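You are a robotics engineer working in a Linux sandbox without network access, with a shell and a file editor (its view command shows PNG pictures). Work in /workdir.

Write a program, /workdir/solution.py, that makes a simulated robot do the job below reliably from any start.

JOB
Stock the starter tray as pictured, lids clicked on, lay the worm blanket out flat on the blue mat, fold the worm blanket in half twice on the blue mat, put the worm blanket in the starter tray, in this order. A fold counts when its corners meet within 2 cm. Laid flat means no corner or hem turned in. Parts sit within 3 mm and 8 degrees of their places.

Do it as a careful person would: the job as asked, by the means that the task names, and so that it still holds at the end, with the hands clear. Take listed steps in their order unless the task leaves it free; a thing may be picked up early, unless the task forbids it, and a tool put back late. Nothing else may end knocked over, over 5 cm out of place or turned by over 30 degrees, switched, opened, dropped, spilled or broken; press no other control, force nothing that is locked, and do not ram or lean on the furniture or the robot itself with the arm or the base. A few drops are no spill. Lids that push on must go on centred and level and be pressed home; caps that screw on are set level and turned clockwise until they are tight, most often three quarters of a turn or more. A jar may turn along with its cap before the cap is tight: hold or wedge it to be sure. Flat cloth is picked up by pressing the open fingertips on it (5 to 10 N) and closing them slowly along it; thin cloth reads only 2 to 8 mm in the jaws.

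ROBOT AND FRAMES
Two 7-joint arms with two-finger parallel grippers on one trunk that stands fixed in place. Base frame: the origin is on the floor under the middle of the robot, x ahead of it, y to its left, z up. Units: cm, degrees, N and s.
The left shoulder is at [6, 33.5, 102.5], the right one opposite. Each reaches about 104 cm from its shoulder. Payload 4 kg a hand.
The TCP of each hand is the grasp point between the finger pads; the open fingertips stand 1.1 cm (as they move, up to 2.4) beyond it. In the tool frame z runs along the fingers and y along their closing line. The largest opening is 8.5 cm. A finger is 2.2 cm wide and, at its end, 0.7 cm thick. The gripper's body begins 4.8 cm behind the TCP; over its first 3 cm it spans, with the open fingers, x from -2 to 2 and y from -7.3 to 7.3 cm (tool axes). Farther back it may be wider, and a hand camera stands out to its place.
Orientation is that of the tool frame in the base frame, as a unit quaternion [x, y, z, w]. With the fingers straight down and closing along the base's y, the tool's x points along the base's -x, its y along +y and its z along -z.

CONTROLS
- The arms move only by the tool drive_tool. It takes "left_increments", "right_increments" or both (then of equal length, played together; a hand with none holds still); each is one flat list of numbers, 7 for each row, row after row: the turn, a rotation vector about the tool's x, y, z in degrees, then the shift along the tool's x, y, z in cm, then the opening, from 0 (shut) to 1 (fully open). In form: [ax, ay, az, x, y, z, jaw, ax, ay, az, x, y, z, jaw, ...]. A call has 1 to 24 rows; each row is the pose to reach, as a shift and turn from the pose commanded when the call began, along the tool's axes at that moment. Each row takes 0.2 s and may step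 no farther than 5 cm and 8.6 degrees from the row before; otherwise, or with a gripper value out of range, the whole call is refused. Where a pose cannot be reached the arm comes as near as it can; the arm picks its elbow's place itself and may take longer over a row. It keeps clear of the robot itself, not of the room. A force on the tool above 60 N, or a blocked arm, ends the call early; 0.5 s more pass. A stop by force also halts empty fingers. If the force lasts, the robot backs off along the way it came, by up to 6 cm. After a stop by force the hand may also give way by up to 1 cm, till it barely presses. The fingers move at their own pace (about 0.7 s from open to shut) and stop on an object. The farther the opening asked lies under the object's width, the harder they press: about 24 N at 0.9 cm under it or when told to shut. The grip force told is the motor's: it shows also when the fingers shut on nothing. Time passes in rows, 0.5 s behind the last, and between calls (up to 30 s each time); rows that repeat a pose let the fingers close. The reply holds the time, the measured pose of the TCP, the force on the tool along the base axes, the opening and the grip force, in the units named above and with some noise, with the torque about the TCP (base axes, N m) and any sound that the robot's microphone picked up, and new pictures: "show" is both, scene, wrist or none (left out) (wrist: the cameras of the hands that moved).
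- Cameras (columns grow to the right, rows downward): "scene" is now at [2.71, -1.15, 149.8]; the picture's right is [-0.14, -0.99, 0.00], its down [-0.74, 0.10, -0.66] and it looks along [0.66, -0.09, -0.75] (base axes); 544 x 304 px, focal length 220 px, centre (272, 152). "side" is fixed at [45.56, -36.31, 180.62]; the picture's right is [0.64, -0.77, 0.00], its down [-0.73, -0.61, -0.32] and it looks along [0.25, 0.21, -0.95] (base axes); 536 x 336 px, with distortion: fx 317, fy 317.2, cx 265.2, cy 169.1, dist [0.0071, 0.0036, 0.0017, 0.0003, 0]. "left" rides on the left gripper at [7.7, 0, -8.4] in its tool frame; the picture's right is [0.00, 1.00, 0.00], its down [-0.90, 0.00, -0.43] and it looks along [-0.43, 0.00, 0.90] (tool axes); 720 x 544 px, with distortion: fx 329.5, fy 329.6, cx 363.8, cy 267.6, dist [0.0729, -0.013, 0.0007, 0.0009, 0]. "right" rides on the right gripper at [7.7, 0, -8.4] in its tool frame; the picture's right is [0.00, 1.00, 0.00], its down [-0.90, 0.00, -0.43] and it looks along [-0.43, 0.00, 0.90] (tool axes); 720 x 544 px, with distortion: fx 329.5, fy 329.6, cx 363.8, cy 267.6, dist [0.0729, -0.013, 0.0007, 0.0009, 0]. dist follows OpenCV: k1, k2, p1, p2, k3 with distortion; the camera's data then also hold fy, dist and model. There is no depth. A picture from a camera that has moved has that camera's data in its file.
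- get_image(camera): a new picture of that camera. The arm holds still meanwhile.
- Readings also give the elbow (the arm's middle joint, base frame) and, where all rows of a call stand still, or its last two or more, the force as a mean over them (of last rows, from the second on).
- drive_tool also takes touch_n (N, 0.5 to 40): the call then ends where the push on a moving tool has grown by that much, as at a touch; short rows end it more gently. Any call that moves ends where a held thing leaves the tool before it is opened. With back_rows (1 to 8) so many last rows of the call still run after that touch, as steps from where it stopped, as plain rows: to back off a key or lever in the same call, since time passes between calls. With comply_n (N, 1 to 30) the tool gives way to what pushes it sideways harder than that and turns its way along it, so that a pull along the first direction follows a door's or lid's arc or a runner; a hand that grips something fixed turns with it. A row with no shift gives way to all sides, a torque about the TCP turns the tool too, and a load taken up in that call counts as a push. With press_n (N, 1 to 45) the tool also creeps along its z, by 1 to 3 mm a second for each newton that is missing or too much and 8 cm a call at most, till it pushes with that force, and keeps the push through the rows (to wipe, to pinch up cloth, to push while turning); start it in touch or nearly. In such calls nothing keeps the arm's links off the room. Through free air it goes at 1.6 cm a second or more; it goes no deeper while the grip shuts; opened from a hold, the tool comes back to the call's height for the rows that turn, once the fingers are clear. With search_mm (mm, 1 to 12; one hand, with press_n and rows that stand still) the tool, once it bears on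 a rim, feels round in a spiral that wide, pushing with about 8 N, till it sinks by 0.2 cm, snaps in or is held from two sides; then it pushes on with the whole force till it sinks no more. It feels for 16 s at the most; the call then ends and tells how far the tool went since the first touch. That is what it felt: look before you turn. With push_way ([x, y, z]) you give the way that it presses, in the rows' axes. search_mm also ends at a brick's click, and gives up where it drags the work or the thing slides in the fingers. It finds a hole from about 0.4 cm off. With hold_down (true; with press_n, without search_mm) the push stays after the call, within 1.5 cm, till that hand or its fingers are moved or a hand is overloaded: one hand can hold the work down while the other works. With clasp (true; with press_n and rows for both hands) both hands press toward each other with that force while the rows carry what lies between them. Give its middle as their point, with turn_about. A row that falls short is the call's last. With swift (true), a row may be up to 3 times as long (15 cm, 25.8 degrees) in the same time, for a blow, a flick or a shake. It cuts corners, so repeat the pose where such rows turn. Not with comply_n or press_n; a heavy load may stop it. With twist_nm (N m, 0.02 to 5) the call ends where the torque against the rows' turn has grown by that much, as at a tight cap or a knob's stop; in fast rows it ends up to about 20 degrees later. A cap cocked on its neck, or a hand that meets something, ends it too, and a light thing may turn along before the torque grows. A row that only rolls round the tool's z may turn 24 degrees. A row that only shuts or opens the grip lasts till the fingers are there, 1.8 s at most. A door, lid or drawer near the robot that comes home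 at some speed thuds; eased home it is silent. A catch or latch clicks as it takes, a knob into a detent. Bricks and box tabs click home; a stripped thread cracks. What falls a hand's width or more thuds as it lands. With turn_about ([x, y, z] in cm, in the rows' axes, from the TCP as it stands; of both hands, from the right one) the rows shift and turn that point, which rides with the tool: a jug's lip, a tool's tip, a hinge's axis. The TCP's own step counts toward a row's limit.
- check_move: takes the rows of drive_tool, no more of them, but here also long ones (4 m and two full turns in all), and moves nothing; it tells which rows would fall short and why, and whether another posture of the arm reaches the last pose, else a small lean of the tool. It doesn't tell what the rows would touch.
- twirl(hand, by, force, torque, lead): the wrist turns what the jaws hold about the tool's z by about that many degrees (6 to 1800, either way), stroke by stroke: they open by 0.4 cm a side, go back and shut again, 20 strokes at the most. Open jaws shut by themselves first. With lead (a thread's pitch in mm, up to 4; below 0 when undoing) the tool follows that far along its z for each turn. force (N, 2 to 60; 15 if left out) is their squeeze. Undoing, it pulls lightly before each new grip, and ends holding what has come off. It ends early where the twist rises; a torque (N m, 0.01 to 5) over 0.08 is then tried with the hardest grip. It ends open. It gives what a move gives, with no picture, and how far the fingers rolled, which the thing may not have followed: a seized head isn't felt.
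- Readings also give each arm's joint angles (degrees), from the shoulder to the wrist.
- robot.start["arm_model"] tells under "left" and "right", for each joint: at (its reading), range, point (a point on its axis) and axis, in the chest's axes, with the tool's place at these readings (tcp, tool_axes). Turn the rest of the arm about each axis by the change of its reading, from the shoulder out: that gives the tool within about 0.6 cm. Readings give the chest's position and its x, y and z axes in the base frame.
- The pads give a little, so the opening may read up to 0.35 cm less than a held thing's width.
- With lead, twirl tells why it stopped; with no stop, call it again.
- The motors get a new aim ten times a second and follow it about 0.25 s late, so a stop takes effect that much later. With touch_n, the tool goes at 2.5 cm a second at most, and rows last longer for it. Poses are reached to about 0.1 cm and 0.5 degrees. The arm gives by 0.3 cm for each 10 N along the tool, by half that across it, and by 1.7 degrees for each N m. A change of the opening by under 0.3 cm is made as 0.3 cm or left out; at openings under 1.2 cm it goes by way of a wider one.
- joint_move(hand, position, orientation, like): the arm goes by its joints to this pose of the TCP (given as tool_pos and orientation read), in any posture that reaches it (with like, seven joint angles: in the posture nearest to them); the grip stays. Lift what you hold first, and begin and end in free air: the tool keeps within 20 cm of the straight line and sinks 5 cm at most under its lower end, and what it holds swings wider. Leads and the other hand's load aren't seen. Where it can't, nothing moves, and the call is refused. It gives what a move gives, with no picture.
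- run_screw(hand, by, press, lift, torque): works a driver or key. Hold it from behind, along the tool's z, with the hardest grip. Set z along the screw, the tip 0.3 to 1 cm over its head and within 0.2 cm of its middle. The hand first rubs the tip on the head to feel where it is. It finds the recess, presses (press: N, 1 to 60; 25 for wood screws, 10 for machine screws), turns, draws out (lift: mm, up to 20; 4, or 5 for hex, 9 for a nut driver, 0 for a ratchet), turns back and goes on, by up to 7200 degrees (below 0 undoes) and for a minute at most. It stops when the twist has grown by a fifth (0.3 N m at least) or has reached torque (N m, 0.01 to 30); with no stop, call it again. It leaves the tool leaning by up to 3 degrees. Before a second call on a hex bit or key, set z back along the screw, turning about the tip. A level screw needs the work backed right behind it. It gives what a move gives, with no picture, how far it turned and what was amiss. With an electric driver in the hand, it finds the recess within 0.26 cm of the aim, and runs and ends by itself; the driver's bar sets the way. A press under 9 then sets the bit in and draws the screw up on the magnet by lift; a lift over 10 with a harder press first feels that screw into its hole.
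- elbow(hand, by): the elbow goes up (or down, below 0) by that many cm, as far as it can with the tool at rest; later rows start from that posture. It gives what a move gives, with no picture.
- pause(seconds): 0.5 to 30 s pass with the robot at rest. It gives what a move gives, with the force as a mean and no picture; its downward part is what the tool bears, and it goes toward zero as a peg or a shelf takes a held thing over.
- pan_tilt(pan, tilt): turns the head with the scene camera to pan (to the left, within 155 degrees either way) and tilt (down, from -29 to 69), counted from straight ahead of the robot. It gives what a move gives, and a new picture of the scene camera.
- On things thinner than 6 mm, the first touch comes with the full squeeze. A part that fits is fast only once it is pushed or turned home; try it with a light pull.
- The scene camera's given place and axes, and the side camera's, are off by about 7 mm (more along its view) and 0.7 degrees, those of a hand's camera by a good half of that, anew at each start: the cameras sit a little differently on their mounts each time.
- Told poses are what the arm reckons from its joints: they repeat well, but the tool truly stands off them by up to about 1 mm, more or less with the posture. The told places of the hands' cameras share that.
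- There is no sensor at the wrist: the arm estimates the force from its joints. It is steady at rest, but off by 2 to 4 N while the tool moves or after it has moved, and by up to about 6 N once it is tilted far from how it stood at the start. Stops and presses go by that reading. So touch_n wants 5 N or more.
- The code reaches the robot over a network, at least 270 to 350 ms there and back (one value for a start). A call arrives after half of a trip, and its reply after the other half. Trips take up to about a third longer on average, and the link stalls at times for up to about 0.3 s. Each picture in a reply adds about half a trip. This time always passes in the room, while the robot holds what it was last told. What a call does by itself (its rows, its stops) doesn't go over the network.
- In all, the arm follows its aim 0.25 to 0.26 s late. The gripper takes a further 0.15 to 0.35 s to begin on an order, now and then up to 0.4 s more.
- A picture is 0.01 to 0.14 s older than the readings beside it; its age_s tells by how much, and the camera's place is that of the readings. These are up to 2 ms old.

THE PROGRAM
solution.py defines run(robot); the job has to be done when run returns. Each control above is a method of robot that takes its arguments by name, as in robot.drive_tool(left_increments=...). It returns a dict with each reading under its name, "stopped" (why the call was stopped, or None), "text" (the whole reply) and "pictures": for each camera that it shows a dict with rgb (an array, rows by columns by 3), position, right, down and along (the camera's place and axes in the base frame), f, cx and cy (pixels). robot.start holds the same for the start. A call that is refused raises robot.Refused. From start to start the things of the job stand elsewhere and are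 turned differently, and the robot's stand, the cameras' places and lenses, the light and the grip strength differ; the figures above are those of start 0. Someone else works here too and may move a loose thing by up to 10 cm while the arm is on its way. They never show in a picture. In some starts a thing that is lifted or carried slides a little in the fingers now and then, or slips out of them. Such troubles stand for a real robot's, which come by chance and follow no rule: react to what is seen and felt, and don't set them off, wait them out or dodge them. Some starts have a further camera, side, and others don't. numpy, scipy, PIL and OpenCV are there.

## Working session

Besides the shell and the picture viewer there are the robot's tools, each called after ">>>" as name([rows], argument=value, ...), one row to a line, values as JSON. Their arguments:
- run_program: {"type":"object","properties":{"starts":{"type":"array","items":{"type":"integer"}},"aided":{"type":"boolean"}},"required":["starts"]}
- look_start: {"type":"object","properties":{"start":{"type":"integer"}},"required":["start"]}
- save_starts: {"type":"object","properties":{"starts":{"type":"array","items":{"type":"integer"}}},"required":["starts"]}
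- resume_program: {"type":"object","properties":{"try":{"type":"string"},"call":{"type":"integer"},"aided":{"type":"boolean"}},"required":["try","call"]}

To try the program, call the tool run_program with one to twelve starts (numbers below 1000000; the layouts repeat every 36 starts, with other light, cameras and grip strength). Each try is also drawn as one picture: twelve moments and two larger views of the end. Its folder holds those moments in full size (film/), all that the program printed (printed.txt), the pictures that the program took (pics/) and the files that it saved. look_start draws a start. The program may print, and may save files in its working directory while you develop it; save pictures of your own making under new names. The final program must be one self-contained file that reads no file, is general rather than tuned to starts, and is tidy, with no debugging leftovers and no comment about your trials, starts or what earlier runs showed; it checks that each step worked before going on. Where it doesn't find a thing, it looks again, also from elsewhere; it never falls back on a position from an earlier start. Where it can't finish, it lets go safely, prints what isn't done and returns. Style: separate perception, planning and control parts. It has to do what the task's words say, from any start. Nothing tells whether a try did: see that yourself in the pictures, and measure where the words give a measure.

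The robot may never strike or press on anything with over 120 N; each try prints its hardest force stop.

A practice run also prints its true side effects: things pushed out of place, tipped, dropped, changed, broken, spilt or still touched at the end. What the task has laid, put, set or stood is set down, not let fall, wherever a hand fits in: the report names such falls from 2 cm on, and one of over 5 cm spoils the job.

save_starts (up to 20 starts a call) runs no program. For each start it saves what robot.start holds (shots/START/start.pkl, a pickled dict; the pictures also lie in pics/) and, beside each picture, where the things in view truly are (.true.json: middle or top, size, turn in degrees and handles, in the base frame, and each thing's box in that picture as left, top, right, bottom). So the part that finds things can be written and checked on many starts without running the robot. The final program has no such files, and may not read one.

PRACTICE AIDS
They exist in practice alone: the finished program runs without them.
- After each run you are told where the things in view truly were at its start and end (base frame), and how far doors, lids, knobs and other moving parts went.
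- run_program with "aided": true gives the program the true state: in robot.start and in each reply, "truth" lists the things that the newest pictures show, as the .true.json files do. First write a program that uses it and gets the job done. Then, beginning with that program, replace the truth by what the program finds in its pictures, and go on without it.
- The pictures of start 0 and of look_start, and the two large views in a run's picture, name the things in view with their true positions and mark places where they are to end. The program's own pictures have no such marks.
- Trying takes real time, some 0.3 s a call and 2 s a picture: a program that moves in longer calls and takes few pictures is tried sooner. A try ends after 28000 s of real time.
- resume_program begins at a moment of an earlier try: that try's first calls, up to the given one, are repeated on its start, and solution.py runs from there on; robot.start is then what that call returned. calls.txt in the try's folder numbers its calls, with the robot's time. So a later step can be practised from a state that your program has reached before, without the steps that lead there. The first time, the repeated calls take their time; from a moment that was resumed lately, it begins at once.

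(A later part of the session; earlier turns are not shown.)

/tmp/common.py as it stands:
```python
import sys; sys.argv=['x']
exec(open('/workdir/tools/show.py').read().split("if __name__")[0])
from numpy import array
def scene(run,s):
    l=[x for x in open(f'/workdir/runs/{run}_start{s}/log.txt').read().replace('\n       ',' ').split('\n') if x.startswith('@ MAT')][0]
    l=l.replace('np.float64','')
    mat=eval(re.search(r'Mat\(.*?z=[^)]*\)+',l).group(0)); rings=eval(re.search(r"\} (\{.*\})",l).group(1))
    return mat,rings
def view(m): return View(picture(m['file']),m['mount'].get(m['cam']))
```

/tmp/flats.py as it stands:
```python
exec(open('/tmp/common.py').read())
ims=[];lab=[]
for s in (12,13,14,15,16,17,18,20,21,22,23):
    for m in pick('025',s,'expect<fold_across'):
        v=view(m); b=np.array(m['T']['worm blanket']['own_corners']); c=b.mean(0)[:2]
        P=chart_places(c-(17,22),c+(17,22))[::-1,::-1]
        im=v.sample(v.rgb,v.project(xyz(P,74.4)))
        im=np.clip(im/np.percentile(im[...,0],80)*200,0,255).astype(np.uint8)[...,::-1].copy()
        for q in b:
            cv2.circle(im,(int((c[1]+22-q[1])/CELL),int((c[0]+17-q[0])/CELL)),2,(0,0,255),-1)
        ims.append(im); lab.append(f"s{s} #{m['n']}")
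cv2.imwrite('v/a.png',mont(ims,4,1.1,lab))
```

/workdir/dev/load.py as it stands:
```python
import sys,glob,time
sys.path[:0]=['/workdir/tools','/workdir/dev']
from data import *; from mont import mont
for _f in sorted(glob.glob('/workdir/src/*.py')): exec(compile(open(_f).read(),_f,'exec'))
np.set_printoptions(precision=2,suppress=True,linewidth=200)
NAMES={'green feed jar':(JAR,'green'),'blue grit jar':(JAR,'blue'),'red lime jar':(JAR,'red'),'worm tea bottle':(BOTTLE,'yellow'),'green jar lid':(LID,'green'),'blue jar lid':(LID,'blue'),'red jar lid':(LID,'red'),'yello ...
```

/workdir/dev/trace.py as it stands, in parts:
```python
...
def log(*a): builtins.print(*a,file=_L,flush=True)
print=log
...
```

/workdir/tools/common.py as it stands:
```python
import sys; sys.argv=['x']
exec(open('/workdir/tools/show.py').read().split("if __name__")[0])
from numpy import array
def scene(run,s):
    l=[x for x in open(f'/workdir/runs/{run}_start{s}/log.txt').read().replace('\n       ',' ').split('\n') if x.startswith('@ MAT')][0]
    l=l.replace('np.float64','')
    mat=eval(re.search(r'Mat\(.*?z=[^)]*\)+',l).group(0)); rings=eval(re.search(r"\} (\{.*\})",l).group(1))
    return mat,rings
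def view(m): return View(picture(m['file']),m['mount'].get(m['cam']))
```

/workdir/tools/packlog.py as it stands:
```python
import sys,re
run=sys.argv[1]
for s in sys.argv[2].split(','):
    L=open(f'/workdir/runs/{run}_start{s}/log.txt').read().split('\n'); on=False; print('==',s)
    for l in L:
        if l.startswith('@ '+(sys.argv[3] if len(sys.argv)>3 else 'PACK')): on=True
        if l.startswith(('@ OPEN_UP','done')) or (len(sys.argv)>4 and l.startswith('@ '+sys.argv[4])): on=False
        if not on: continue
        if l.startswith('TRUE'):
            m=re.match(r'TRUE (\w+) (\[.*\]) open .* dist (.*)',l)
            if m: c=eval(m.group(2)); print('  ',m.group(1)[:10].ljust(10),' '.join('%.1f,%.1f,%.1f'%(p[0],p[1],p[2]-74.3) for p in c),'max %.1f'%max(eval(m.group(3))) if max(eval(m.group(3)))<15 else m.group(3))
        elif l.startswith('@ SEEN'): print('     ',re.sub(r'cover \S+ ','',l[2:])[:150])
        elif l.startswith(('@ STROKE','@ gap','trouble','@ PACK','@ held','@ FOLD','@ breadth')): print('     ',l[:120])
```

```bash
cd /workdir; python tools/packlog.py 030 42,43,44,45,46 FOLD_ACROSS PACK | grep -v "pinched\|@ held" | sed -e 's/ true .*//' -e 's/mis \[.*\] at/at/' -e 's/ \[[0-9. ,]*\]$//'
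```

```text
== 42
      @ FOLD_ACROSS t544 call 263
   survey     56.3,27.6,1.0 55.9,-9.6,0.0 83.4,-10.2,0.2 83.7,27.5,0.7
      SEEN t546 len [27.5, 37.3, 27.0, 37.6] skew 0.1 gap [0.0, 0.0, 0.3, 0.0, 0.1, 0.1, 0.1, 0.1] at [69.7, 9.0] -0
   laid       55.7,14.9,1.3 56.1,14.6,0.5 83.6,13.9,0.0 82.9,14.6,0.7
      @ FOLD_AGAIN t589 call 277
   survey     55.4,14.5,1.3 56.0,14.4,0.4 83.6,13.9,0.0 82.7,14.5,0.7
      SEEN t594 len [28.1, 18.7, 27.5, 18.7] skew 0.0 gap [0.6, 0.3, 0.0, 0.0, 0.2, 0.0, 0.1, 0.1] at [69.1, 5.3] -1
      @ gap 0.53 [ 0.6 -0. ]
      @ breadth 25.1
   laid       71.0,14.1,0.0 71.5,14.6,0.1 72.0,14.8,0.7 71.6,13.9,1.3 max 1.4
== 43
      @ FOLD_ACROSS t1096 call 409
   survey     55.1,27.9,0.3 54.4,-9.7,0.0 82.1,-9.8,0.3 82.3,27.4,0.0
      SEEN t1097 len [27.1, 37.5, 27.1, 37.0] skew 0.8 gap [0.6, 0.0, 0.2, 0.1, 0.1, 0.1, 0.3, 0.1] at [68.5, 8.9] -1
   laid       56.2,14.7,0.9 53.9,13.7,0.7 81.6,15.9,0.6 82.7,13.3,0.0
      @ FOLD_AGAIN t1130 call 423
   survey     56.1,14.4,0.9 53.9,13.3,0.7 81.6,15.7,0.6 82.7,13.1,0.0
      SEEN t1135 len [28.9, 18.6, 27.5, 19.2] skew 0.6 gap [1.6, 0.7, 0.0, 0.3, 0.2, 0.1, 0.2, 1.3] at [68.8, 5.3] 2
      @ gap 2.45 [-0.1  2.5]
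      @ STROKE t1135 call 426 dressing l[82.1 12. ]by[-0.1  2.5]
   survey     55.5,14.9,0.5 53.9,13.4,0.5 81.5,15.8,0.3 82.8,15.3,0.0
      SEEN t1149 len [28.7, 18.7, 27.7, 18.2] skew 0.2 gap [0.4, 1.4, 0.1, 1.0, 0.2, 0.1, 0.3, 0.1] at [68.6, 5.9] 2
      @ gap 1.25 [-1.3 -0.1]
      @ STROKE t1149 call 432 dressing l[56.5 13.7]by[-1.3 -0.1]
   survey     54.3,14.6,0.3 53.8,13.4,0.1 81.5,15.9,0.0 81.8,15.8,0.0
      SEEN t1161 len [27.8, 19.0, 27.5, 18.1] skew 0.3 gap [0.4, 0.3, 0.0, 1.0, 0.1, 0.1, 0.5, 0.1] at [68.2, 5.9] 4
      @ gap 0.64 [ 0.1 -0.9]
      @ breadth 25.1
   laid       70.9,14.2,0.0 72.1,14.1,0.0 72.4,14.8,0.8 72.4,13.8,0.6 max 1.8
== 44
      @ FOLD_ACROSS t624 call 299
   survey     55.3,28.1,0.4 54.9,-9.3,0.9 82.0,-10.2,0.5 83.1,27.2,0.2
      SEEN t626 len [27.3, 37.4, 27.2, 37.3] skew 0.2 gap [0.1, 0.1, 0.0, 0.0, 0.1, 0.1, 0.1, 0.1] at [68.8, 9.0] -2
   laid       55.7,14.7,2.1 56.0,14.7,0.4 83.3,14.6,0.0 83.1,14.2,0.9
      @ FOLD_AGAIN t664 call 313
   survey     55.6,14.5,2.0 55.9,14.5,0.4 83.3,14.6,0.0 83.1,14.2,0.9
      SEEN t669 len [27.7, 18.7, 27.7, 18.6] skew 0.1 gap [0.2, 0.2, 0.1, 0.0, 0.1, 0.1, 0.2, 0.1] at [69.2, 5.3] -1
      @ gap 0.12 [-0.  -0.4]
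      @ breadth 24.9
   laid       73.3,12.9,0.0 73.2,12.2,1.2 70.6,15.1,0.0 72.4,13.7,0.6 max 4.1
      @ FOLD_ACROSS t1435 call 600
   survey     83.9,-9.1,0.2 83.2,28.6,0.6 55.7,28.3,0.5 56.2,-9.4,0.7
      SEEN t1437 len [27.3, 37.3, 27.5, 37.0] skew 0.1 gap [0.0, 0.0, 0.1, 0.0, 0.1, 0.1, 0.1, 0.1] at [69.8, 9.6] 0
   laid       83.6,14.4,0.0 82.6,14.9,0.7 55.2,14.9,0.9 55.7,14.8,0.0
      @ FOLD_AGAIN t1472 call 614
   survey     83.6,14.4,0.1 82.6,14.9,0.8 55.2,14.9,0.9 55.7,14.8,0.0
      SEEN t1477 len [27.9, 18.6, 27.6, 18.6] skew 0.1 gap [0.4, 0.0, 0.0, 0.0, 0.1, 0.1, 0.0, 0.1] at [69.3, 5.5] -0
      @ gap 0.45 [ 0.5 -0. ]
      @ breadth 24.8
== 45
      @ FOLD_ACROSS t468 call 232
   survey     83.5,28.7,0.2 83.1,-9.1,0.0 55.4,-8.9,0.0 55.8,28.5,0.0
      SEEN t471 len [27.5, 37.2, 27.3, 37.2] skew 0.1 gap [0.0, 0.4, 0.0, 0.0, 0.1, 0.3, 0.1, 0.1] at [69.6, 9.9] -1
   laid       83.1,14.8,0.6 82.9,14.8,0.1 55.0,14.6,0.0 55.4,14.8,0.1
      @ FOLD_AGAIN t510 call 246
   survey     83.1,14.7,0.6 82.9,14.6,0.1 55.0,14.4,0.0 55.4,14.5,0.1
      SEEN t515 len [27.8, 18.7, 27.5, 18.7] skew 0.4 gap [0.1, 0.5, 0.0, 0.0, 0.1, 0.1, 0.1, 0.0] at [69.2, 5.3] -0
      @ gap 2.85
      @ STROKE t515 call 249 dressing l[56.3 11. ]by[0.  2.9]
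   survey     83.2,16.5,0.3 82.8,14.7,0.0 55.0,14.4,0.0 55.6,17.3,0.0
      SEEN t527 len [27.9, 20.0, 27.6, 18.9] skew 0.5 gap [0.1, 0.7, 0.0, 0.0, 0.1, 0.3, 0.1, 0.1] at [69.1, 7.0] 0
      @ gap 2.71 [-0.  -2.5]
      @ STROKE t527 call 255 dressing r[57.7  0.5]by[-0.  -2.5]
   survey     82.0,16.2,0.4 82.8,14.7,0.0 55.0,14.4,0.0 54.5,14.7,0.0
      SEEN t546 len [27.8, 18.5, 27.6, 18.9] skew 0.3 gap [0.6, 0.4, 0.0, 0.0, 0.2, 0.1, 0.1, 0.1] at [68.9, 6.1] 1
      @ gap 0.53
      @ breadth 24.9
   laid       71.8,15.4,0.7 72.6,14.5,0.1 71.9,14.7,0.2 71.1,14.5,0.0 max 1.5
      @ FOLD_ACROSS t1130 call 494
   survey     55.3,-9.2,0.2 54.9,28.3,0.7 82.3,28.5,0.5 81.7,-8.0,0.0
      SEEN t1133 len [27.2, 37.4, 27.5, 36.9] skew 0.2 gap [0.1, 0.0, 0.2, 1.3, 0.0, 0.1, 0.3, 0.6] at [68.8, 10.0] 1
   laid       55.7,14.5,0.0 55.9,14.9,0.8 83.0,14.5,0.8 82.8,13.5,0.8
      @ FOLD_AGAIN t1170 call 508
   survey     55.7,14.5,0.0 55.9,14.9,0.8 83.0,14.4,0.8 82.8,13.4,0.8
      SEEN t1175 len [27.2, 18.8, 27.8, 18.7] skew 0.1 gap [0.3, 0.3, 0.0, 0.0, 0.1, 0.1, 0.1, 0.2] at [69.3, 5.3] -1
      @ gap 0.29 [-0.  -0.6]
      @ breadth 25.2
   laid       72.2,12.4,0.1 71.3,12.6,0.0 72.0,14.1,0.9 72.2,13.7,1.0 max 1.9
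      @ FOLD_ACROSS t1632 call 682
   survey     55.5,-9.4,0.5 54.9,28.0,0.7 82.5,28.5,0.2 82.8,-8.7,0.0
      SEEN t1634 len [27.3, 37.5, 27.3, 37.2] skew 0.0 gap [0.1, 0.0, 0.1, 0.6, 0.1, 0.1, 0.1, 0.2] at [68.9, 9.6] 1
   laid       55.3,14.7,0.0 55.6,15.0,0.9 82.9,14.5,1.4 82.2,13.4,0.9
      @ FOLD_AGAIN t1673 call 696
   survey     55.3,14.7,0.0 55.6,14.9,1.0 82.9,14.4,1.4 82.1,13.4,0.9
      SEEN t1678 len [27.3, 18.8, 27.6, 18.7] skew 0.3 gap [0.1, 0.2, 0.0, 0.0, 0.1, 0.1, 0.1, 0.1] at [69.2, 5.4] -0
      @ gap 0.25 [-0.  -0.5]
== 46
      @ FOLD_ACROSS t869 call 354
   survey     83.6,28.9,0.1 84.0,-8.6,0.3 57.0,-8.4,0.3 56.0,28.3,0.0
      SEEN t871 len [27.2, 36.5, 27.4, 37.7] skew 0.9 gap [0.1, 0.2, 0.0, 0.4, 0.1, 0.1, 0.2, 0.1] at [69.9, 9.9] 1
   laid       82.6,14.8,0.3 82.1,14.7,0.3 54.6,13.3,0.4 55.1,14.3,0.8
      @ FOLD_AGAIN t909 call 368
   survey     82.6,14.6,0.3 82.1,14.5,0.3 54.7,13.2,0.5 55.1,14.2,0.7
      SEEN t914 len [27.9, 18.7, 27.6, 18.5] skew 0.5 gap [0.3, 0.7, 0.0, 0.6, 0.0, 0.1, 1.0, 0.1] at [68.6, 5.1] 2
      @ gap 0.04 [ 0.  -0.3]
      @ breadth 24.8
   laid       71.3,14.2,1.0 72.2,14.2,0.8 71.7,14.8,0.0 70.9,13.7,0.1 max 1.6
```

```bash
cd /workdir; ls exp; for s in 44 36; do awk '/@ FOLD_AGAIN/{c++} c==1' runs/030_start$s/log.txt | awk '/@ PACK/{exit} {print}' | grep -v "setback\|SEEN" | cut -c1-260; done
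```

```text
all.py
c1.py
e1.py
e2.py
e3.py
e4.py
e5.py
e6.py
e7.py
f0.py
f1.py
f2.py
f2b.py
f3.py
f4.py
f5.py
f6.py
f7.py
flat1.py
g0.py
g1.py
g2.py
g3.py
g4.py
lib0.py
lib1.py
q1.py
q2.py
s1.py
v25.py
v30.py
@ FOLD_AGAIN t664 call 313
314 t667/1451 rest:1184<survey<dress  r[ 52.1  -21.99 103.84] F[-2  1  1] w8.52 g0   
315 t669/1454 survey:1537<dress<fold_again  l[ 63.01  11.09 108.93] F[ 1 -1  0] w8.52 g0   
316 PIC survey:1537<dress<fold_again left
TRUE survey [[55.6, 14.5, 76.3], [55.9, 14.5, 74.7], [83.3, 14.6, 74.3], [83.1, 14.2, 75.2]] open 0.5 top 76.3 dist [1.6, 27.4, 1.0, 27.5, 27.8, 27.2]
@ gap 0.12 [-0.  -0.4]
@ aim l edge [69.3 14.7] in -91 d-0.65 yaw -91 op3.8
317 t675/1462 aim:1555<take_both_hems<fold_again  l[69.18 13.81 80.67] F[0 0 0] w3.79 g0   
318 PIC aim:1562<take_both_hems<fold_again left
@ edge [69.32 14.7 ] -> [69.32 14.96]
319 t678/1468 touch_down:1572<take_both_hems<fold_again {'touch_n': 10} l[69.22 14.16 77.31] F[0 0 3] w3.79 g0   
320 t680/1481 touch_down:1574<take_both_hems<fold_again {'press_n': 9} l[69.31 14.15 76.75] F[ 0 -1  9] w3.79 g0    | B [[55.7, 14.6, 76.3], [55.9, 14.5, 74.6], [83.3, 14.6, 74.3], [83.1, 14.2, 75.2]] open 0.5 top 76.3
321 t682/1497 take_both_hems:1851<fold_again<work {'press_n': 7} l[69.44 12.76 76.77] F[2 5 6] w3.79 g0    | B [[56.3, 14.5, 76.2], [56.4, 14.5, 74.6], [83.1, 14.6, 74.3], [82.8, 14.2, 75.1]] open 0.49 top 76.2
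322 PIC take_both_hems:1852<fold_again<work left
@ edge [69.31 13.96] -> [69.3  13.54]
323 t684/1515 take_both_hems:1855<fold_again<work {'press_n': 7} l[69.45 11.39 76.74] F[1 6 7] w3.79 g0    | B [[57.3, 14.4, 76.3], [57.3, 14.4, 74.7], [82.6, 14.7, 74.3], [82.3, 14.2, 74.9]] open 0.48 top 76.7
324 t687/1530 take_both_hems:1857<fold_again<work {'press_n': 9} l[69.63 12.74 76.77] F[1 1 9] w3.89 g2    | B [[57.3, 14.4, 76.2], [57.4, 14.4, 74.6], [82.6, 14.7, 74.3], [82.3, 14.2, 74.9]] open 0.48 top 76.8
@ close [69.3 15. ]
325 t695/1577 close_on:1579<take_both_hems<fold_again {'press_n': 9} l[69.66 12.69 76.9 ] F[4 0 9] w0.31 g3    | B [[57.2, 14.4, 76.2], [57.4, 14.4, 74.6], [80.9, 15.3, 74.3], [81.1, 14.8, 75.0]] open 0.47 top 77.0
326 t697/1585 close_on:1580<take_both_hems<fold_again  l[69.22 12.63 77.03] F[ 3  0 -1] w0.17 g27    | B [[57.2, 14.4, 76.2], [57.4, 14.4, 74.6], [79.8, 15.9, 74.3], [80.2, 15.4, 74.9]] open 0.46 top 77.5
   SHORT left 0.9 [-14.6, 77.5, -64.5, 57.7, 42.9, 63.2, 61.3]
@ held l[69.2 12.6 74.4] w0.17 r[ 51.7 -22.  101.3] w8.52
TRUE pinched [[57.2, 14.4, 76.2], [57.4, 14.4, 74.6], [79.8, 15.9, 74.3], [80.2, 15.4, 74.9]] open 0.46 top 77.5 dist [1.6, 22.5, 0.9, 23.1, 22.7, 22.8]
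327 t698/1591 take_both_hems:1860<fold_again<work  l[69.29 12.58 78.32] F[ 2 -1 -1] w0.17 g28    | B [[57.2, 14.4, 76.2], [57.4, 14.4, 74.6], [79.7, 15.9, 74.3], [80.3, 15.4, 74.9]] open 0.46 top 77.3
328 PIC take_both_hems:1861<fold_again<work left
@ breadth 24.9
@ aim r edge [69.1 -4. ] in 89 d1.3 yaw 89 op3.8
329 t703/1621 aim:1555<take<fold_again  r[69.03 -2.7  80.8 ] F[-3 -1  1] w3.77 g0   
330 PIC aim:1562<take<fold_again right
@ edge [69.11 -3.96] -> [69.11 -3.96]
331 t706/1633 touch_down:1572<take<fold_again {'touch_n': 10} r[69.16 -2.81 77.42] F[-4 -1  4] w3.77 g0   
332 t709/1643 touch_down:1574<take<fold_again {'press_n': 9} r[69.2  -2.8  76.87] F[-4 -2  9] w3.79 g1    | B [[57.1, 14.4, 76.3], [57.4, 14.4, 74.6], [79.7, 15.9, 74.3], [80.3, 15.4, 74.9]] open 0.46 top 77.4
@ close [69.1 -4. ]
333 t717/1693 close_on:1579<take<fold_again {'press_n': 9} r[69.12 -2.71 77.01] F[-6  0  8] w0.53 g5    | B [[56.6, 13.6, 76.4], [57.0, 14.0, 74.8], [79.9, 15.8, 74.3], [80.6, 15.0, 74.8]] open 0.44 top 77.6
334 t719/1703 close_on:1580<take<fold_again  r[69.12 -2.91 77.45] F[-4  0  3] w0.19 g28    | B [[56.6, 13.5, 76.4], [57.0, 14.0, 74.9], [79.9, 15.5, 74.3], [80.6, 14.7, 74.8]] open 0.43 top 77.6
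@ held l[69.2 12.6 75.7] w0.17 r[69.1 -2.8 74.8] w0.19
TRUE pinched [[56.6, 13.5, 76.4], [57.0, 14.0, 74.9], [79.9, 15.5, 74.3], [80.6, 14.7, 74.8]] open 0.43 top 77.6 dist [1.6, 23.0, 1.2, 24.1, 23.5, 23.6]
335 t724/1725 lay:1639<fold_again<work  l[79.85 12.83 90.73] F[-2  0 -1] w0.17 g28 r[79.8  -3.04 90.68] F[-3 -1  1] w0.19 g27    | B [[77.9, 12.8, 75.1], [80.0, 12.3, 74.7], [81.1, 14.9, 78.0], [82.5, 13.3, 76.6]] open 0.11 top 89.7
336 t728/1757 lay:1641<fold_again<work  l[60.23 12.81 77.66] F[ 2 -1  1] w0.17 g28 r[60.11 -3.   77.88] F[-2  1  3] w0.19 g28    | B [[73.3, 12.9, 74.3], [73.2, 12.2, 75.5], [70.6, 15.1, 74.3], [72.4, 13.7, 74.9]] open 0.24 top 76.9
TRUE laid [[73.3, 12.9, 74.3], [73.2, 12.2, 75.5], [70.6, 15.1, 74.3], [72.4, 13.7, 74.9]] open 0.24 top 76.9 dist [1.4, 4.1, 2.4, 1.3, 3.5, 1.8]
@ laid l[60.2 12.7 75. ] w0.17 r[60.1 -2.8 75.2] w0.19
337 t730/1770 let_go:1599<fold_again<work  l[59.03 12.84 78.28] F[ 1  0 -1] w3.43 g0 r[58.92 -2.92 78.39] F[-4  1  1] w3.41 g0    | B [[73.2, 12.9, 74.3], [73.1, 12.2, 75.5], [70.5, 15.0, 74.3], [72.2, 13.7, 74.8]] open 0.26 top 77.0
338 t733/1776 let_go:1600<fold_again<work  l[59.   12.86 89.26] F[ 1  0 -1] w3.43 g0 r[58.85 -2.98 89.31] F[-3  1  1] w3.41 g0    | B [[73.2, 12.9, 74.3], [73.1, 12.2, 75.5], [70.5, 15.0, 74.3], [72.3, 13.7, 74.8]] open 0.26 top 77.0
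@ VAR {'PACK_INSET': 1.1}
@ FOLD_AGAIN t1000 call 427
428 t1002/2771 rest:1184<survey<dress  r[ 52.01 -22.07 104.03] F[ 1  0 -2] w8.51 g0   
429 t1004/2773 survey:1537<dress<fold_again  l[ 63.04  11.04 109.04] F[0 0 0] w8.51 g0   
430 PIC survey:1537<dress<fold_again left
TRUE survey [[55.3, 14.6, 74.4], [55.2, 14.5, 74.3], [82.9, 14.5, 74.3], [82.7, 14.6, 75.1]] open 0.51 top 75.2 dist [0.2, 27.7, 0.8, 27.4, 27.6, 27.5]
@ gap 0.10 [-0.  -0.4]
@ aim l edge [69.  14.7] in -90 d-0.65 yaw -90 op3.8
431 t1009/2779 aim:1555<take_both_hems<fold_again  l[68.92 13.78 80.56] F[1 0 0] w3.81 g0   
432 PIC aim:1562<take_both_hems<fold_again left
@ edge [68.99 14.72] -> [68.99 15.18]
433 t1012/2784 touch_down:1572<take_both_hems<fold_again {'touch_n': 10} l[68.87 14.31 77.16] F[2 1 1] w3.81 g0   
434 t1014/2793 touch_down:1574<take_both_hems<fold_again {'press_n': 9} l[69.04 14.29 76.72] F[-1  1  9] w3.84 g1    | B [[55.4, 14.7, 74.4], [55.2, 14.5, 74.3], [82.9, 14.5, 74.3], [82.7, 14.6, 75.1]] open 0.5 top 75.2
435 t1016/2802 take_both_hems:1851<fold_again<work {'press_n': 7} l[69.14 12.97 76.73] F[2 4 7] w3.81 g0    | B [[55.9, 14.8, 74.4], [55.7, 14.6, 74.3], [82.9, 14.6, 74.3], [82.4, 14.5, 74.6]] open 0.5 top 75.9
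436 PIC take_both_hems:1852<fold_again<work left
@ edge [68.99 14.18] -> [68.99 14.02]
437 t1019/2814 take_both_hems:1855<fold_again<work {'press_n': 7} l[69.17 11.53 76.71] F[2 6 7] w3.81 g0    | B [[56.9, 14.7, 74.4], [56.7, 14.6, 74.3], [82.3, 14.6, 74.5], [81.8, 14.4, 74.8]] open 0.48 top 76.7
438 t1021/2825 take_both_hems:1857<fold_again<work {'press_n': 9} l[69.27 12.85 76.72] F[ 0  2 10] w3.89 g2    | B [[56.9, 14.7, 74.4], [56.7, 14.6, 74.3], [82.2, 14.7, 74.3], [81.7, 14.4, 74.7]] open 0.48 top 77.1
@ close [69.  15.2]
439 t1031/2859 close_on:1579<take_both_hems<fold_again {'press_n': 9} l[69.29 12.79 76.95] F[2 1 9] w0.36 g8    | B [[57.0, 14.9, 74.3], [56.6, 14.5, 74.3], [81.2, 15.0, 74.3], [80.9, 14.8, 74.7]] open 0.48 top 76.6
440 t1032/2866 close_on:1580<take_both_hems<fold_again  l[68.94 12.77 77.17] F[1 2 0] w0.31 g5    | B [[57.0, 14.8, 74.3], [56.7, 14.5, 74.3], [81.1, 15.0, 74.3], [80.8, 14.9, 74.7]] open 0.47 top 76.6
   SHORT left 0.8 [-14.8, 76.2, -62.5, 59.1, 40.9, 61.8, 61.7]
@ held l[68.9 12.8 74.5] w0.31 r[ 51.5 -22.  101.4] w8.51
TRUE pinched [[57.0, 14.8, 74.3], [56.7, 14.5, 74.3], [81.1, 15.0, 74.3], [80.8, 14.9, 74.7]] open 0.47 top 76.6 dist [0.4, 24.4, 0.5, 23.8, 24.1, 24.1]
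441 t1034/2871 take_both_hems:1860<fold_again<work  l[68.97 12.77 78.41] F[-1  0  0] w0.31 g6    | B [[57.1, 14.8, 74.3], [56.8, 14.6, 74.3], [81.0, 15.1, 74.3], [80.7, 15.0, 74.7]] open 0.47 top 77.3
442 PIC take_both_hems:1861<fold_again<work left | B [[57.1, 14.8, 74.3], [56.8, 14.6, 74.3], [81.0, 15.1, 74.3], [80.6, 15.0, 74.7]] open 0.47 top 77.3
@ breadth 25.7
@ aim r edge [68.9 -3.9] in 90 d1.3 yaw 90 op3.8
443 t1038/2890 aim:1555<take<fold_again  r[69.14 -2.81 80.68] F[1 0 0] w3.81 g0   
444 PIC aim:1562<take<fold_again right
@ edge [68.92 -3.92] -> [68.92 -4.  ]
445 t1041/2903 touch_down:1572<take<fold_again {'touch_n': 10} r[68.81 -2.77 77.27] F[2 1 0] w3.81 g0   
446 t1044/2914 touch_down:1574<take<fold_again {'press_n': 9} r[68.9  -2.73 76.86] F[-1 -1  9] w3.89 g2   
@ close [68.9 -4. ]
447 t1048/2936 close_on:1579<take<fold_again {'press_n': 9} r[69.07 -2.71 76.96] F[ 1  2 10] w0.2 g34    | B [[57.0, 14.3, 74.5], [56.8, 14.2, 74.4], [81.0, 14.6, 74.4], [80.7, 14.3, 74.8]] open 0.43 top 77.4
448 t1050/2943 close_on:1580<take<fold_again  r[68.87 -2.87 77.01] F[4 2 1] w0.2 g34    | B [[57.0, 14.4, 74.5], [56.8, 14.2, 74.4], [80.9, 14.4, 74.4], [80.6, 14.1, 74.8]] open 0.44 top 77.5
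   SHORT right 0.9 [1.6, 68.7, -32.4, 55.9, 3.3, 52.2, 75.5]
@ held l[68.9 12.8 75.8] w0.31 r[68.9 -2.7 74.4] w0.2
TRUE pinched [[57.0, 14.4, 74.5], [56.8, 14.2, 74.4], [80.9, 14.4, 74.4], [80.6, 14.1, 74.8]] open 0.44 top 77.5 dist [0.3, 24.1, 0.6, 23.6, 23.9, 23.8]
449 t1054/2969 lay:1639<fold_again<work  l[79.88 13.32 90.63] F[-2  0 -1] w0.31 g6 r[79.67 -3.07 90.5 ] F[ 1  0 -1] w0.2 g34    | B [[80.5, 11.5, 76.0], [80.8, 13.0, 75.1], [81.5, 14.0, 77.2], [84.6, 11.5, 77.5]] open 0.12 top 89.6
450 t1059/2994 lay:1641<fold_again<work  l[59.97 12.86 77.84] F[1 0 2] w0.36 g6 r[60.12 -2.9  77.71] F[2 0 1] w0.2 g34    | B [[71.6, 13.8, 74.3], [73.0, 13.2, 74.3], [71.5, 14.2, 74.8], [72.5, 13.2, 74.9]] open 0.24 top 76.8
TRUE laid [[71.6, 13.8, 74.3], [73.0, 13.2, 74.3], [71.5, 14.2, 74.8], [72.5, 13.2, 74.9]] open 0.24 top 76.8 dist [1.5, 1.9, 1.4, 1.2, 0.6, 0.8]
@ laid l[60.  12.7 75.2] w0.36 r[60.1 -2.7 75.1] w0.2
451 t1061/3003 let_go:1599<fold_again<work  l[58.81 12.88 78.34] F[ 1 -1  0] w3.44 g0 r[58.9  -2.91 78.27] F[ 2  1 -1] w3.39 g0    | B [[71.4, 13.8, 74.4], [72.8, 13.2, 74.3], [71.4, 14.2, 74.9], [72.3, 13.2, 75.1]] open 0.25 top 76.6
452 t1063/3005 let_go:1600<fold_again<work  l[58.72 12.84 89.42] F[0 0 0] w3.44 g0 r[58.84 -2.96 89.25] F[ 1  0 -2] w3.39 g0   
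@ VAR {'PACK_INSET': 0.7}
```

```bash
cd /workdir; python tools/show.py 030 36,42,44,45,46 "take_both_hems" 0:3 3 0.6 100,620,120,544
```

```text
(no output)
```

View /workdir/v/a.png

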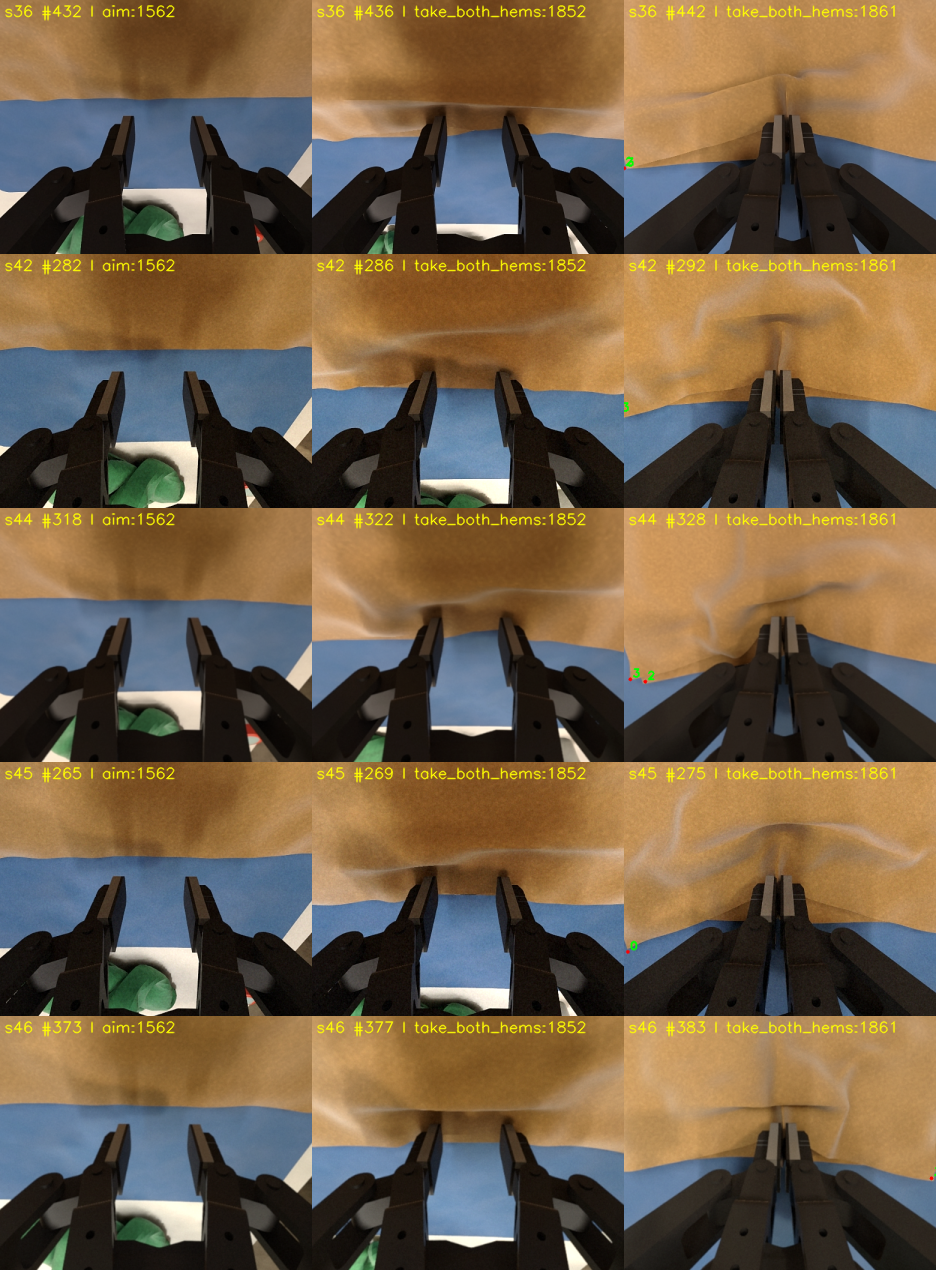

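```bash
cd /workdir; cat tools/flats.py; python - <<'E'
import re,collections
rows=[]
for s in range(36,48):
    L=open(f'/workdir/runs/030_start{s}/log.txt').read().split('\n'); prev=None; act=None; V={}
    for l in L:
        if l.startswith('@ VAR'): V.update(eval(l[6:]))
        if l.startswith('TRUE survey') and 'open' in l: op=float(re.search(r'open ([\d.]+)',l).group(1))
        if l.startswith('@ STROKE'): act=l.split()[5]
        if l.startswith('@ SPREAD'): act='spread'+l.split()[-1]
        if l.startswith(('@ OPEN','@ FOLD','@ PACK','trouble: the')): act=None
        if l.startswith('@ SEEN') and 'cover' in l:
            cur=dict(op=op,cover=float(re.search(r'cover (\S+)',l).group(1)),mis=eval(re.search(r'mis (\[.*?\])',l).group(1))[0],gap=max(eval(re.search(r'gap (\[.*?\])',l).group(1))))
            if act and prev: rows.append((s,act,dict(V),prev,cur,lastact))
            prev=cur; lastact=act; act=None
import numpy as np
G=collections.defaultdict(list)
for s,a,V,p,c,la in rows:
    if a.startswith('spread'): G[(a,'first' if p['op']<0.6 else 'again',V['TRAIL'])].append(c['op'])
for k in sorted(G): print(k,np.round(np.mean(G[k]),3),G[k])
G=collections.defaultdict(list)
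for s,a,V,p,c,la in rows:
    if a=='wipe' and p['op']<0.96: G[(a,V['WIPE_DEPTH'])].append((c['op']-p['op'])/(1-p['op']))
for k in sorted(G): print(k,np.round(np.mean(G[k]),3),len(G[k]))
for i,(s,a,V,p,c,la) in enumerate(rows):
    if a.startswith('unroll'): print(s,a[10:],V['UNROLL_DEPTH'],'gap',p['gap'],'->',c['gap'],'->',[ (r[4]['gap'],r[4]['mis']) for r in rows[i+1:i+3] if r[1]=='wipe' and r[0]==s])
E
```

```text
# flats.py RUN starts lo hi [cols scale] -> charts of surveys in sequence with true corners
import sys; ARG=sys.argv[1:]
exec(open('/workdir/tools/common.py').read())
def events(run,s):
    ev=[]
    for l in open(f'/workdir/runs/{run}_start{s}/log.txt'):
        m=re.match(r'@ (OPEN_UP|SPREAD|WIPE|FOLD_ACROSS|FOLD_AGAIN|PACK|STROKE|DRESS|TOW) t\d+ call (\d+) ?(.*)',l)
        if m: ev.append([int(m.group(2)),m.group(1)[:2]+(' '+m.group(3).strip()[:2] if m.group(1)=='SPREAD' else (' far' if '[ ' in m.group(3)[:9] else ' near') if m.group(1)=='WIPE' else '')])
        if l.startswith('@ taut') and ev: ev[-1][1]+=' T'+l.split()[2][:2]
    return ev
def chart(m,c=(70,9.5),half=(19,23),gain=500):
    v=view(m); c=np.array(c); P=chart_places(c-half,c+half)[::-1,::-1]
    rgb=v.sample(v.rgb,v.project(xyz(P,74.6))); g=np.log(rgb.mean(-1)+.01).astype(np.float32)
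    hp=cv2.GaussianBlur(g,(0,0),0.8)-cv2.GaussianBlur(g,(0,0),4)
    im=np.clip(rgb[...,::-1]*150/np.percentile(rgb,70)*0.8+gain*hp[...,None],0,255).astype(np.uint8).copy()
    b=m['T'].get('worm blanket')
    for q in (b['own_corners'] if b else []):
        cv2.circle(im,(int((c[1]+half[1]-q[1])/CELL),int((c[0]+half[0]-q[0])/CELL)),4,(0,0,255) if q[2]>74.45 else (0,255,0),-1)
    return im
if __name__=='__main__':
    run=ARG[0]; ims=[];lab=[]
    for s in ARG[1].split(','):
        ev=events(run,s)
        for m in pick(run,s,'survey.*lay_flat'):
            b=m['T'].get('worm blanket')
            if b and float(ARG[2])<=b['lies_open']<=float(ARG[3]):
                ims.append(chart(m)); lab.append(f"s{s}#{m['n']} {b['lies_open']} "+([e[1] for e in ev if e[0]<m['n']] or [''])[-1])
    k=int(ARG[6]) if len(ARG)>6 else 0; n=int(ARG[7]) if len(ARG)>7 else 30
    print(len(ims)); cv2.imwrite('v/a.png',mont(ims[k:k+n],int(ARG[4]),float(ARG[5]),lab[k:k+n]))
('spread-1', 'again', 0.0) 0.841 [0.83, 0.91, 0.93, 0.95, 0.9, 0.88, 0.88, 0.45]
('spread-1', 'again', 1.0) 0.834 [0.86, 0.83, 0.82, 0.8, 0.86]
('spread1', 'again', 0.0) 0.874 [0.84, 0.95, 0.82, 0.9, 0.86]
('spread1', 'again', 1.0) 0.82 [0.88, 0.63, 0.95]
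('spread1', 'first', 0.0) 0.839 [0.77, 0.81, 0.86, 0.77, 0.84, 0.83, 0.94, 0.89]
('spread1', 'first', 1.0) 0.831 [0.68, 0.78, 0.82, 0.93, 0.89, 0.91, 0.8, 0.84]
('wipe', 1.35) 0.333 34
('wipe', 2.2) 0.428 49
36 under -0.4 gap 2.0 -> 6.3 -> [(1.2, 3.0)]
36 under -0.4 gap 1.7 -> 1.8 -> [(3.4, 3.7), (2.5, 2.6)]
36 under 1.4 gap 2.5 -> 2.0 -> [(1.0, 4.3), (0.2, 0.4)]
37 under 1.4 gap 1.5 -> 5.4 -> [(1.6, 5.4), (1.7, 5.1)]
37 under -0.4 gap 1.6 -> 5.3 -> [(1.6, 3.3)]
37 over 1.4 gap 1.0 -> 0.5 -> []
39 under -0.4 gap 1.3 -> 2.9 -> [(1.4, 1.5)]
39 under -0.4 gap 1.4 -> 2.4 -> [(1.3, 1.6)]
39 under 1.4 gap 1.3 -> 2.3 -> [(2.3, 2.4)]
39 under -0.4 gap 2.3 -> 5.9 -> [(1.3, 1.4)]
39 under -0.4 gap 1.3 -> 1.5 -> [(1.1, 1.2)]
40 under 1.4 gap 0.9 -> 1.0 -> [(0.8, 1.0)]
40 over -0.4 gap 0.8 -> 0.8 -> [(0.8, 1.0)]
40 over -0.4 gap 0.8 -> 0.7 -> [(0.7, 1.1)]
41 under 1.4 gap 1.1 -> 1.3 -> [(0.8, 3.0), (1.1, 3.7)]
41 under -0.4 gap 1.2 -> 2.9 -> [(0.9, 2.1), (0.8, 2.2)]
42 under 1.4 gap 1.7 -> 3.2 -> [(1.2, 1.2), (0.3, 0.4)]
44 under -0.4 gap 0.7 -> 0.5 -> [(0.2, 0.2)]
44 under 1.4 gap 0.9 -> 1.2 -> [(1.4, 1.7), (0.2, 0.4)]
45 under 1.4 gap 1.1 -> 1.3 -> [(0.3, 0.2)]
45 under -0.4 gap 1.4 -> 4.1 -> [(3.2, 2.9)]
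45 over -0.4 gap 3.2 -> 2.5 -> [(1.3, 1.2)]
45 under -0.4 gap 1.3 -> 2.8 -> [(1.0, 1.1)]
45 under 1.4 gap 1.0 -> 1.8 -> [(1.1, 1.2)]
45 under 1.4 gap 1.0 -> 2.8 -> [(1.2, 1.0)]
45 under -0.4 gap 2.0 -> 6.0 -> [(1.0, 1.1)]
45 under -0.4 gap 1.0 -> 2.5 -> [(0.9, 0.9)]
45 under 1.4 gap 0.9 -> 2.3 -> [(0.6, 0.5)]
47 over 1.4 gap 1.6 -> 1.6 -> [(1.5, 1.6)]
47 over 1.4 gap 1.5 -> 1.1 -> [(1.5, 1.5), (1.6, 1.6)]
47 over 1.4 gap 1.6 -> 1.3 -> []
```

```bash
cd /workdir; python - <<'E'
import re
f='tools/flats.py'; s=open(f).read()
s=s.replace("if m.group(1)=='WIPE' else '')","if m.group(1)=='WIPE' else ' '+m.group(3)[:4]+m.group(3)[9:11] if m.group(1)=='STROKE' else '')")
open(f,'w').write(s)
E
python tools/flats.py 030 37,41 0.8 1.0 6 0.47 0 36
```

```text
43
```

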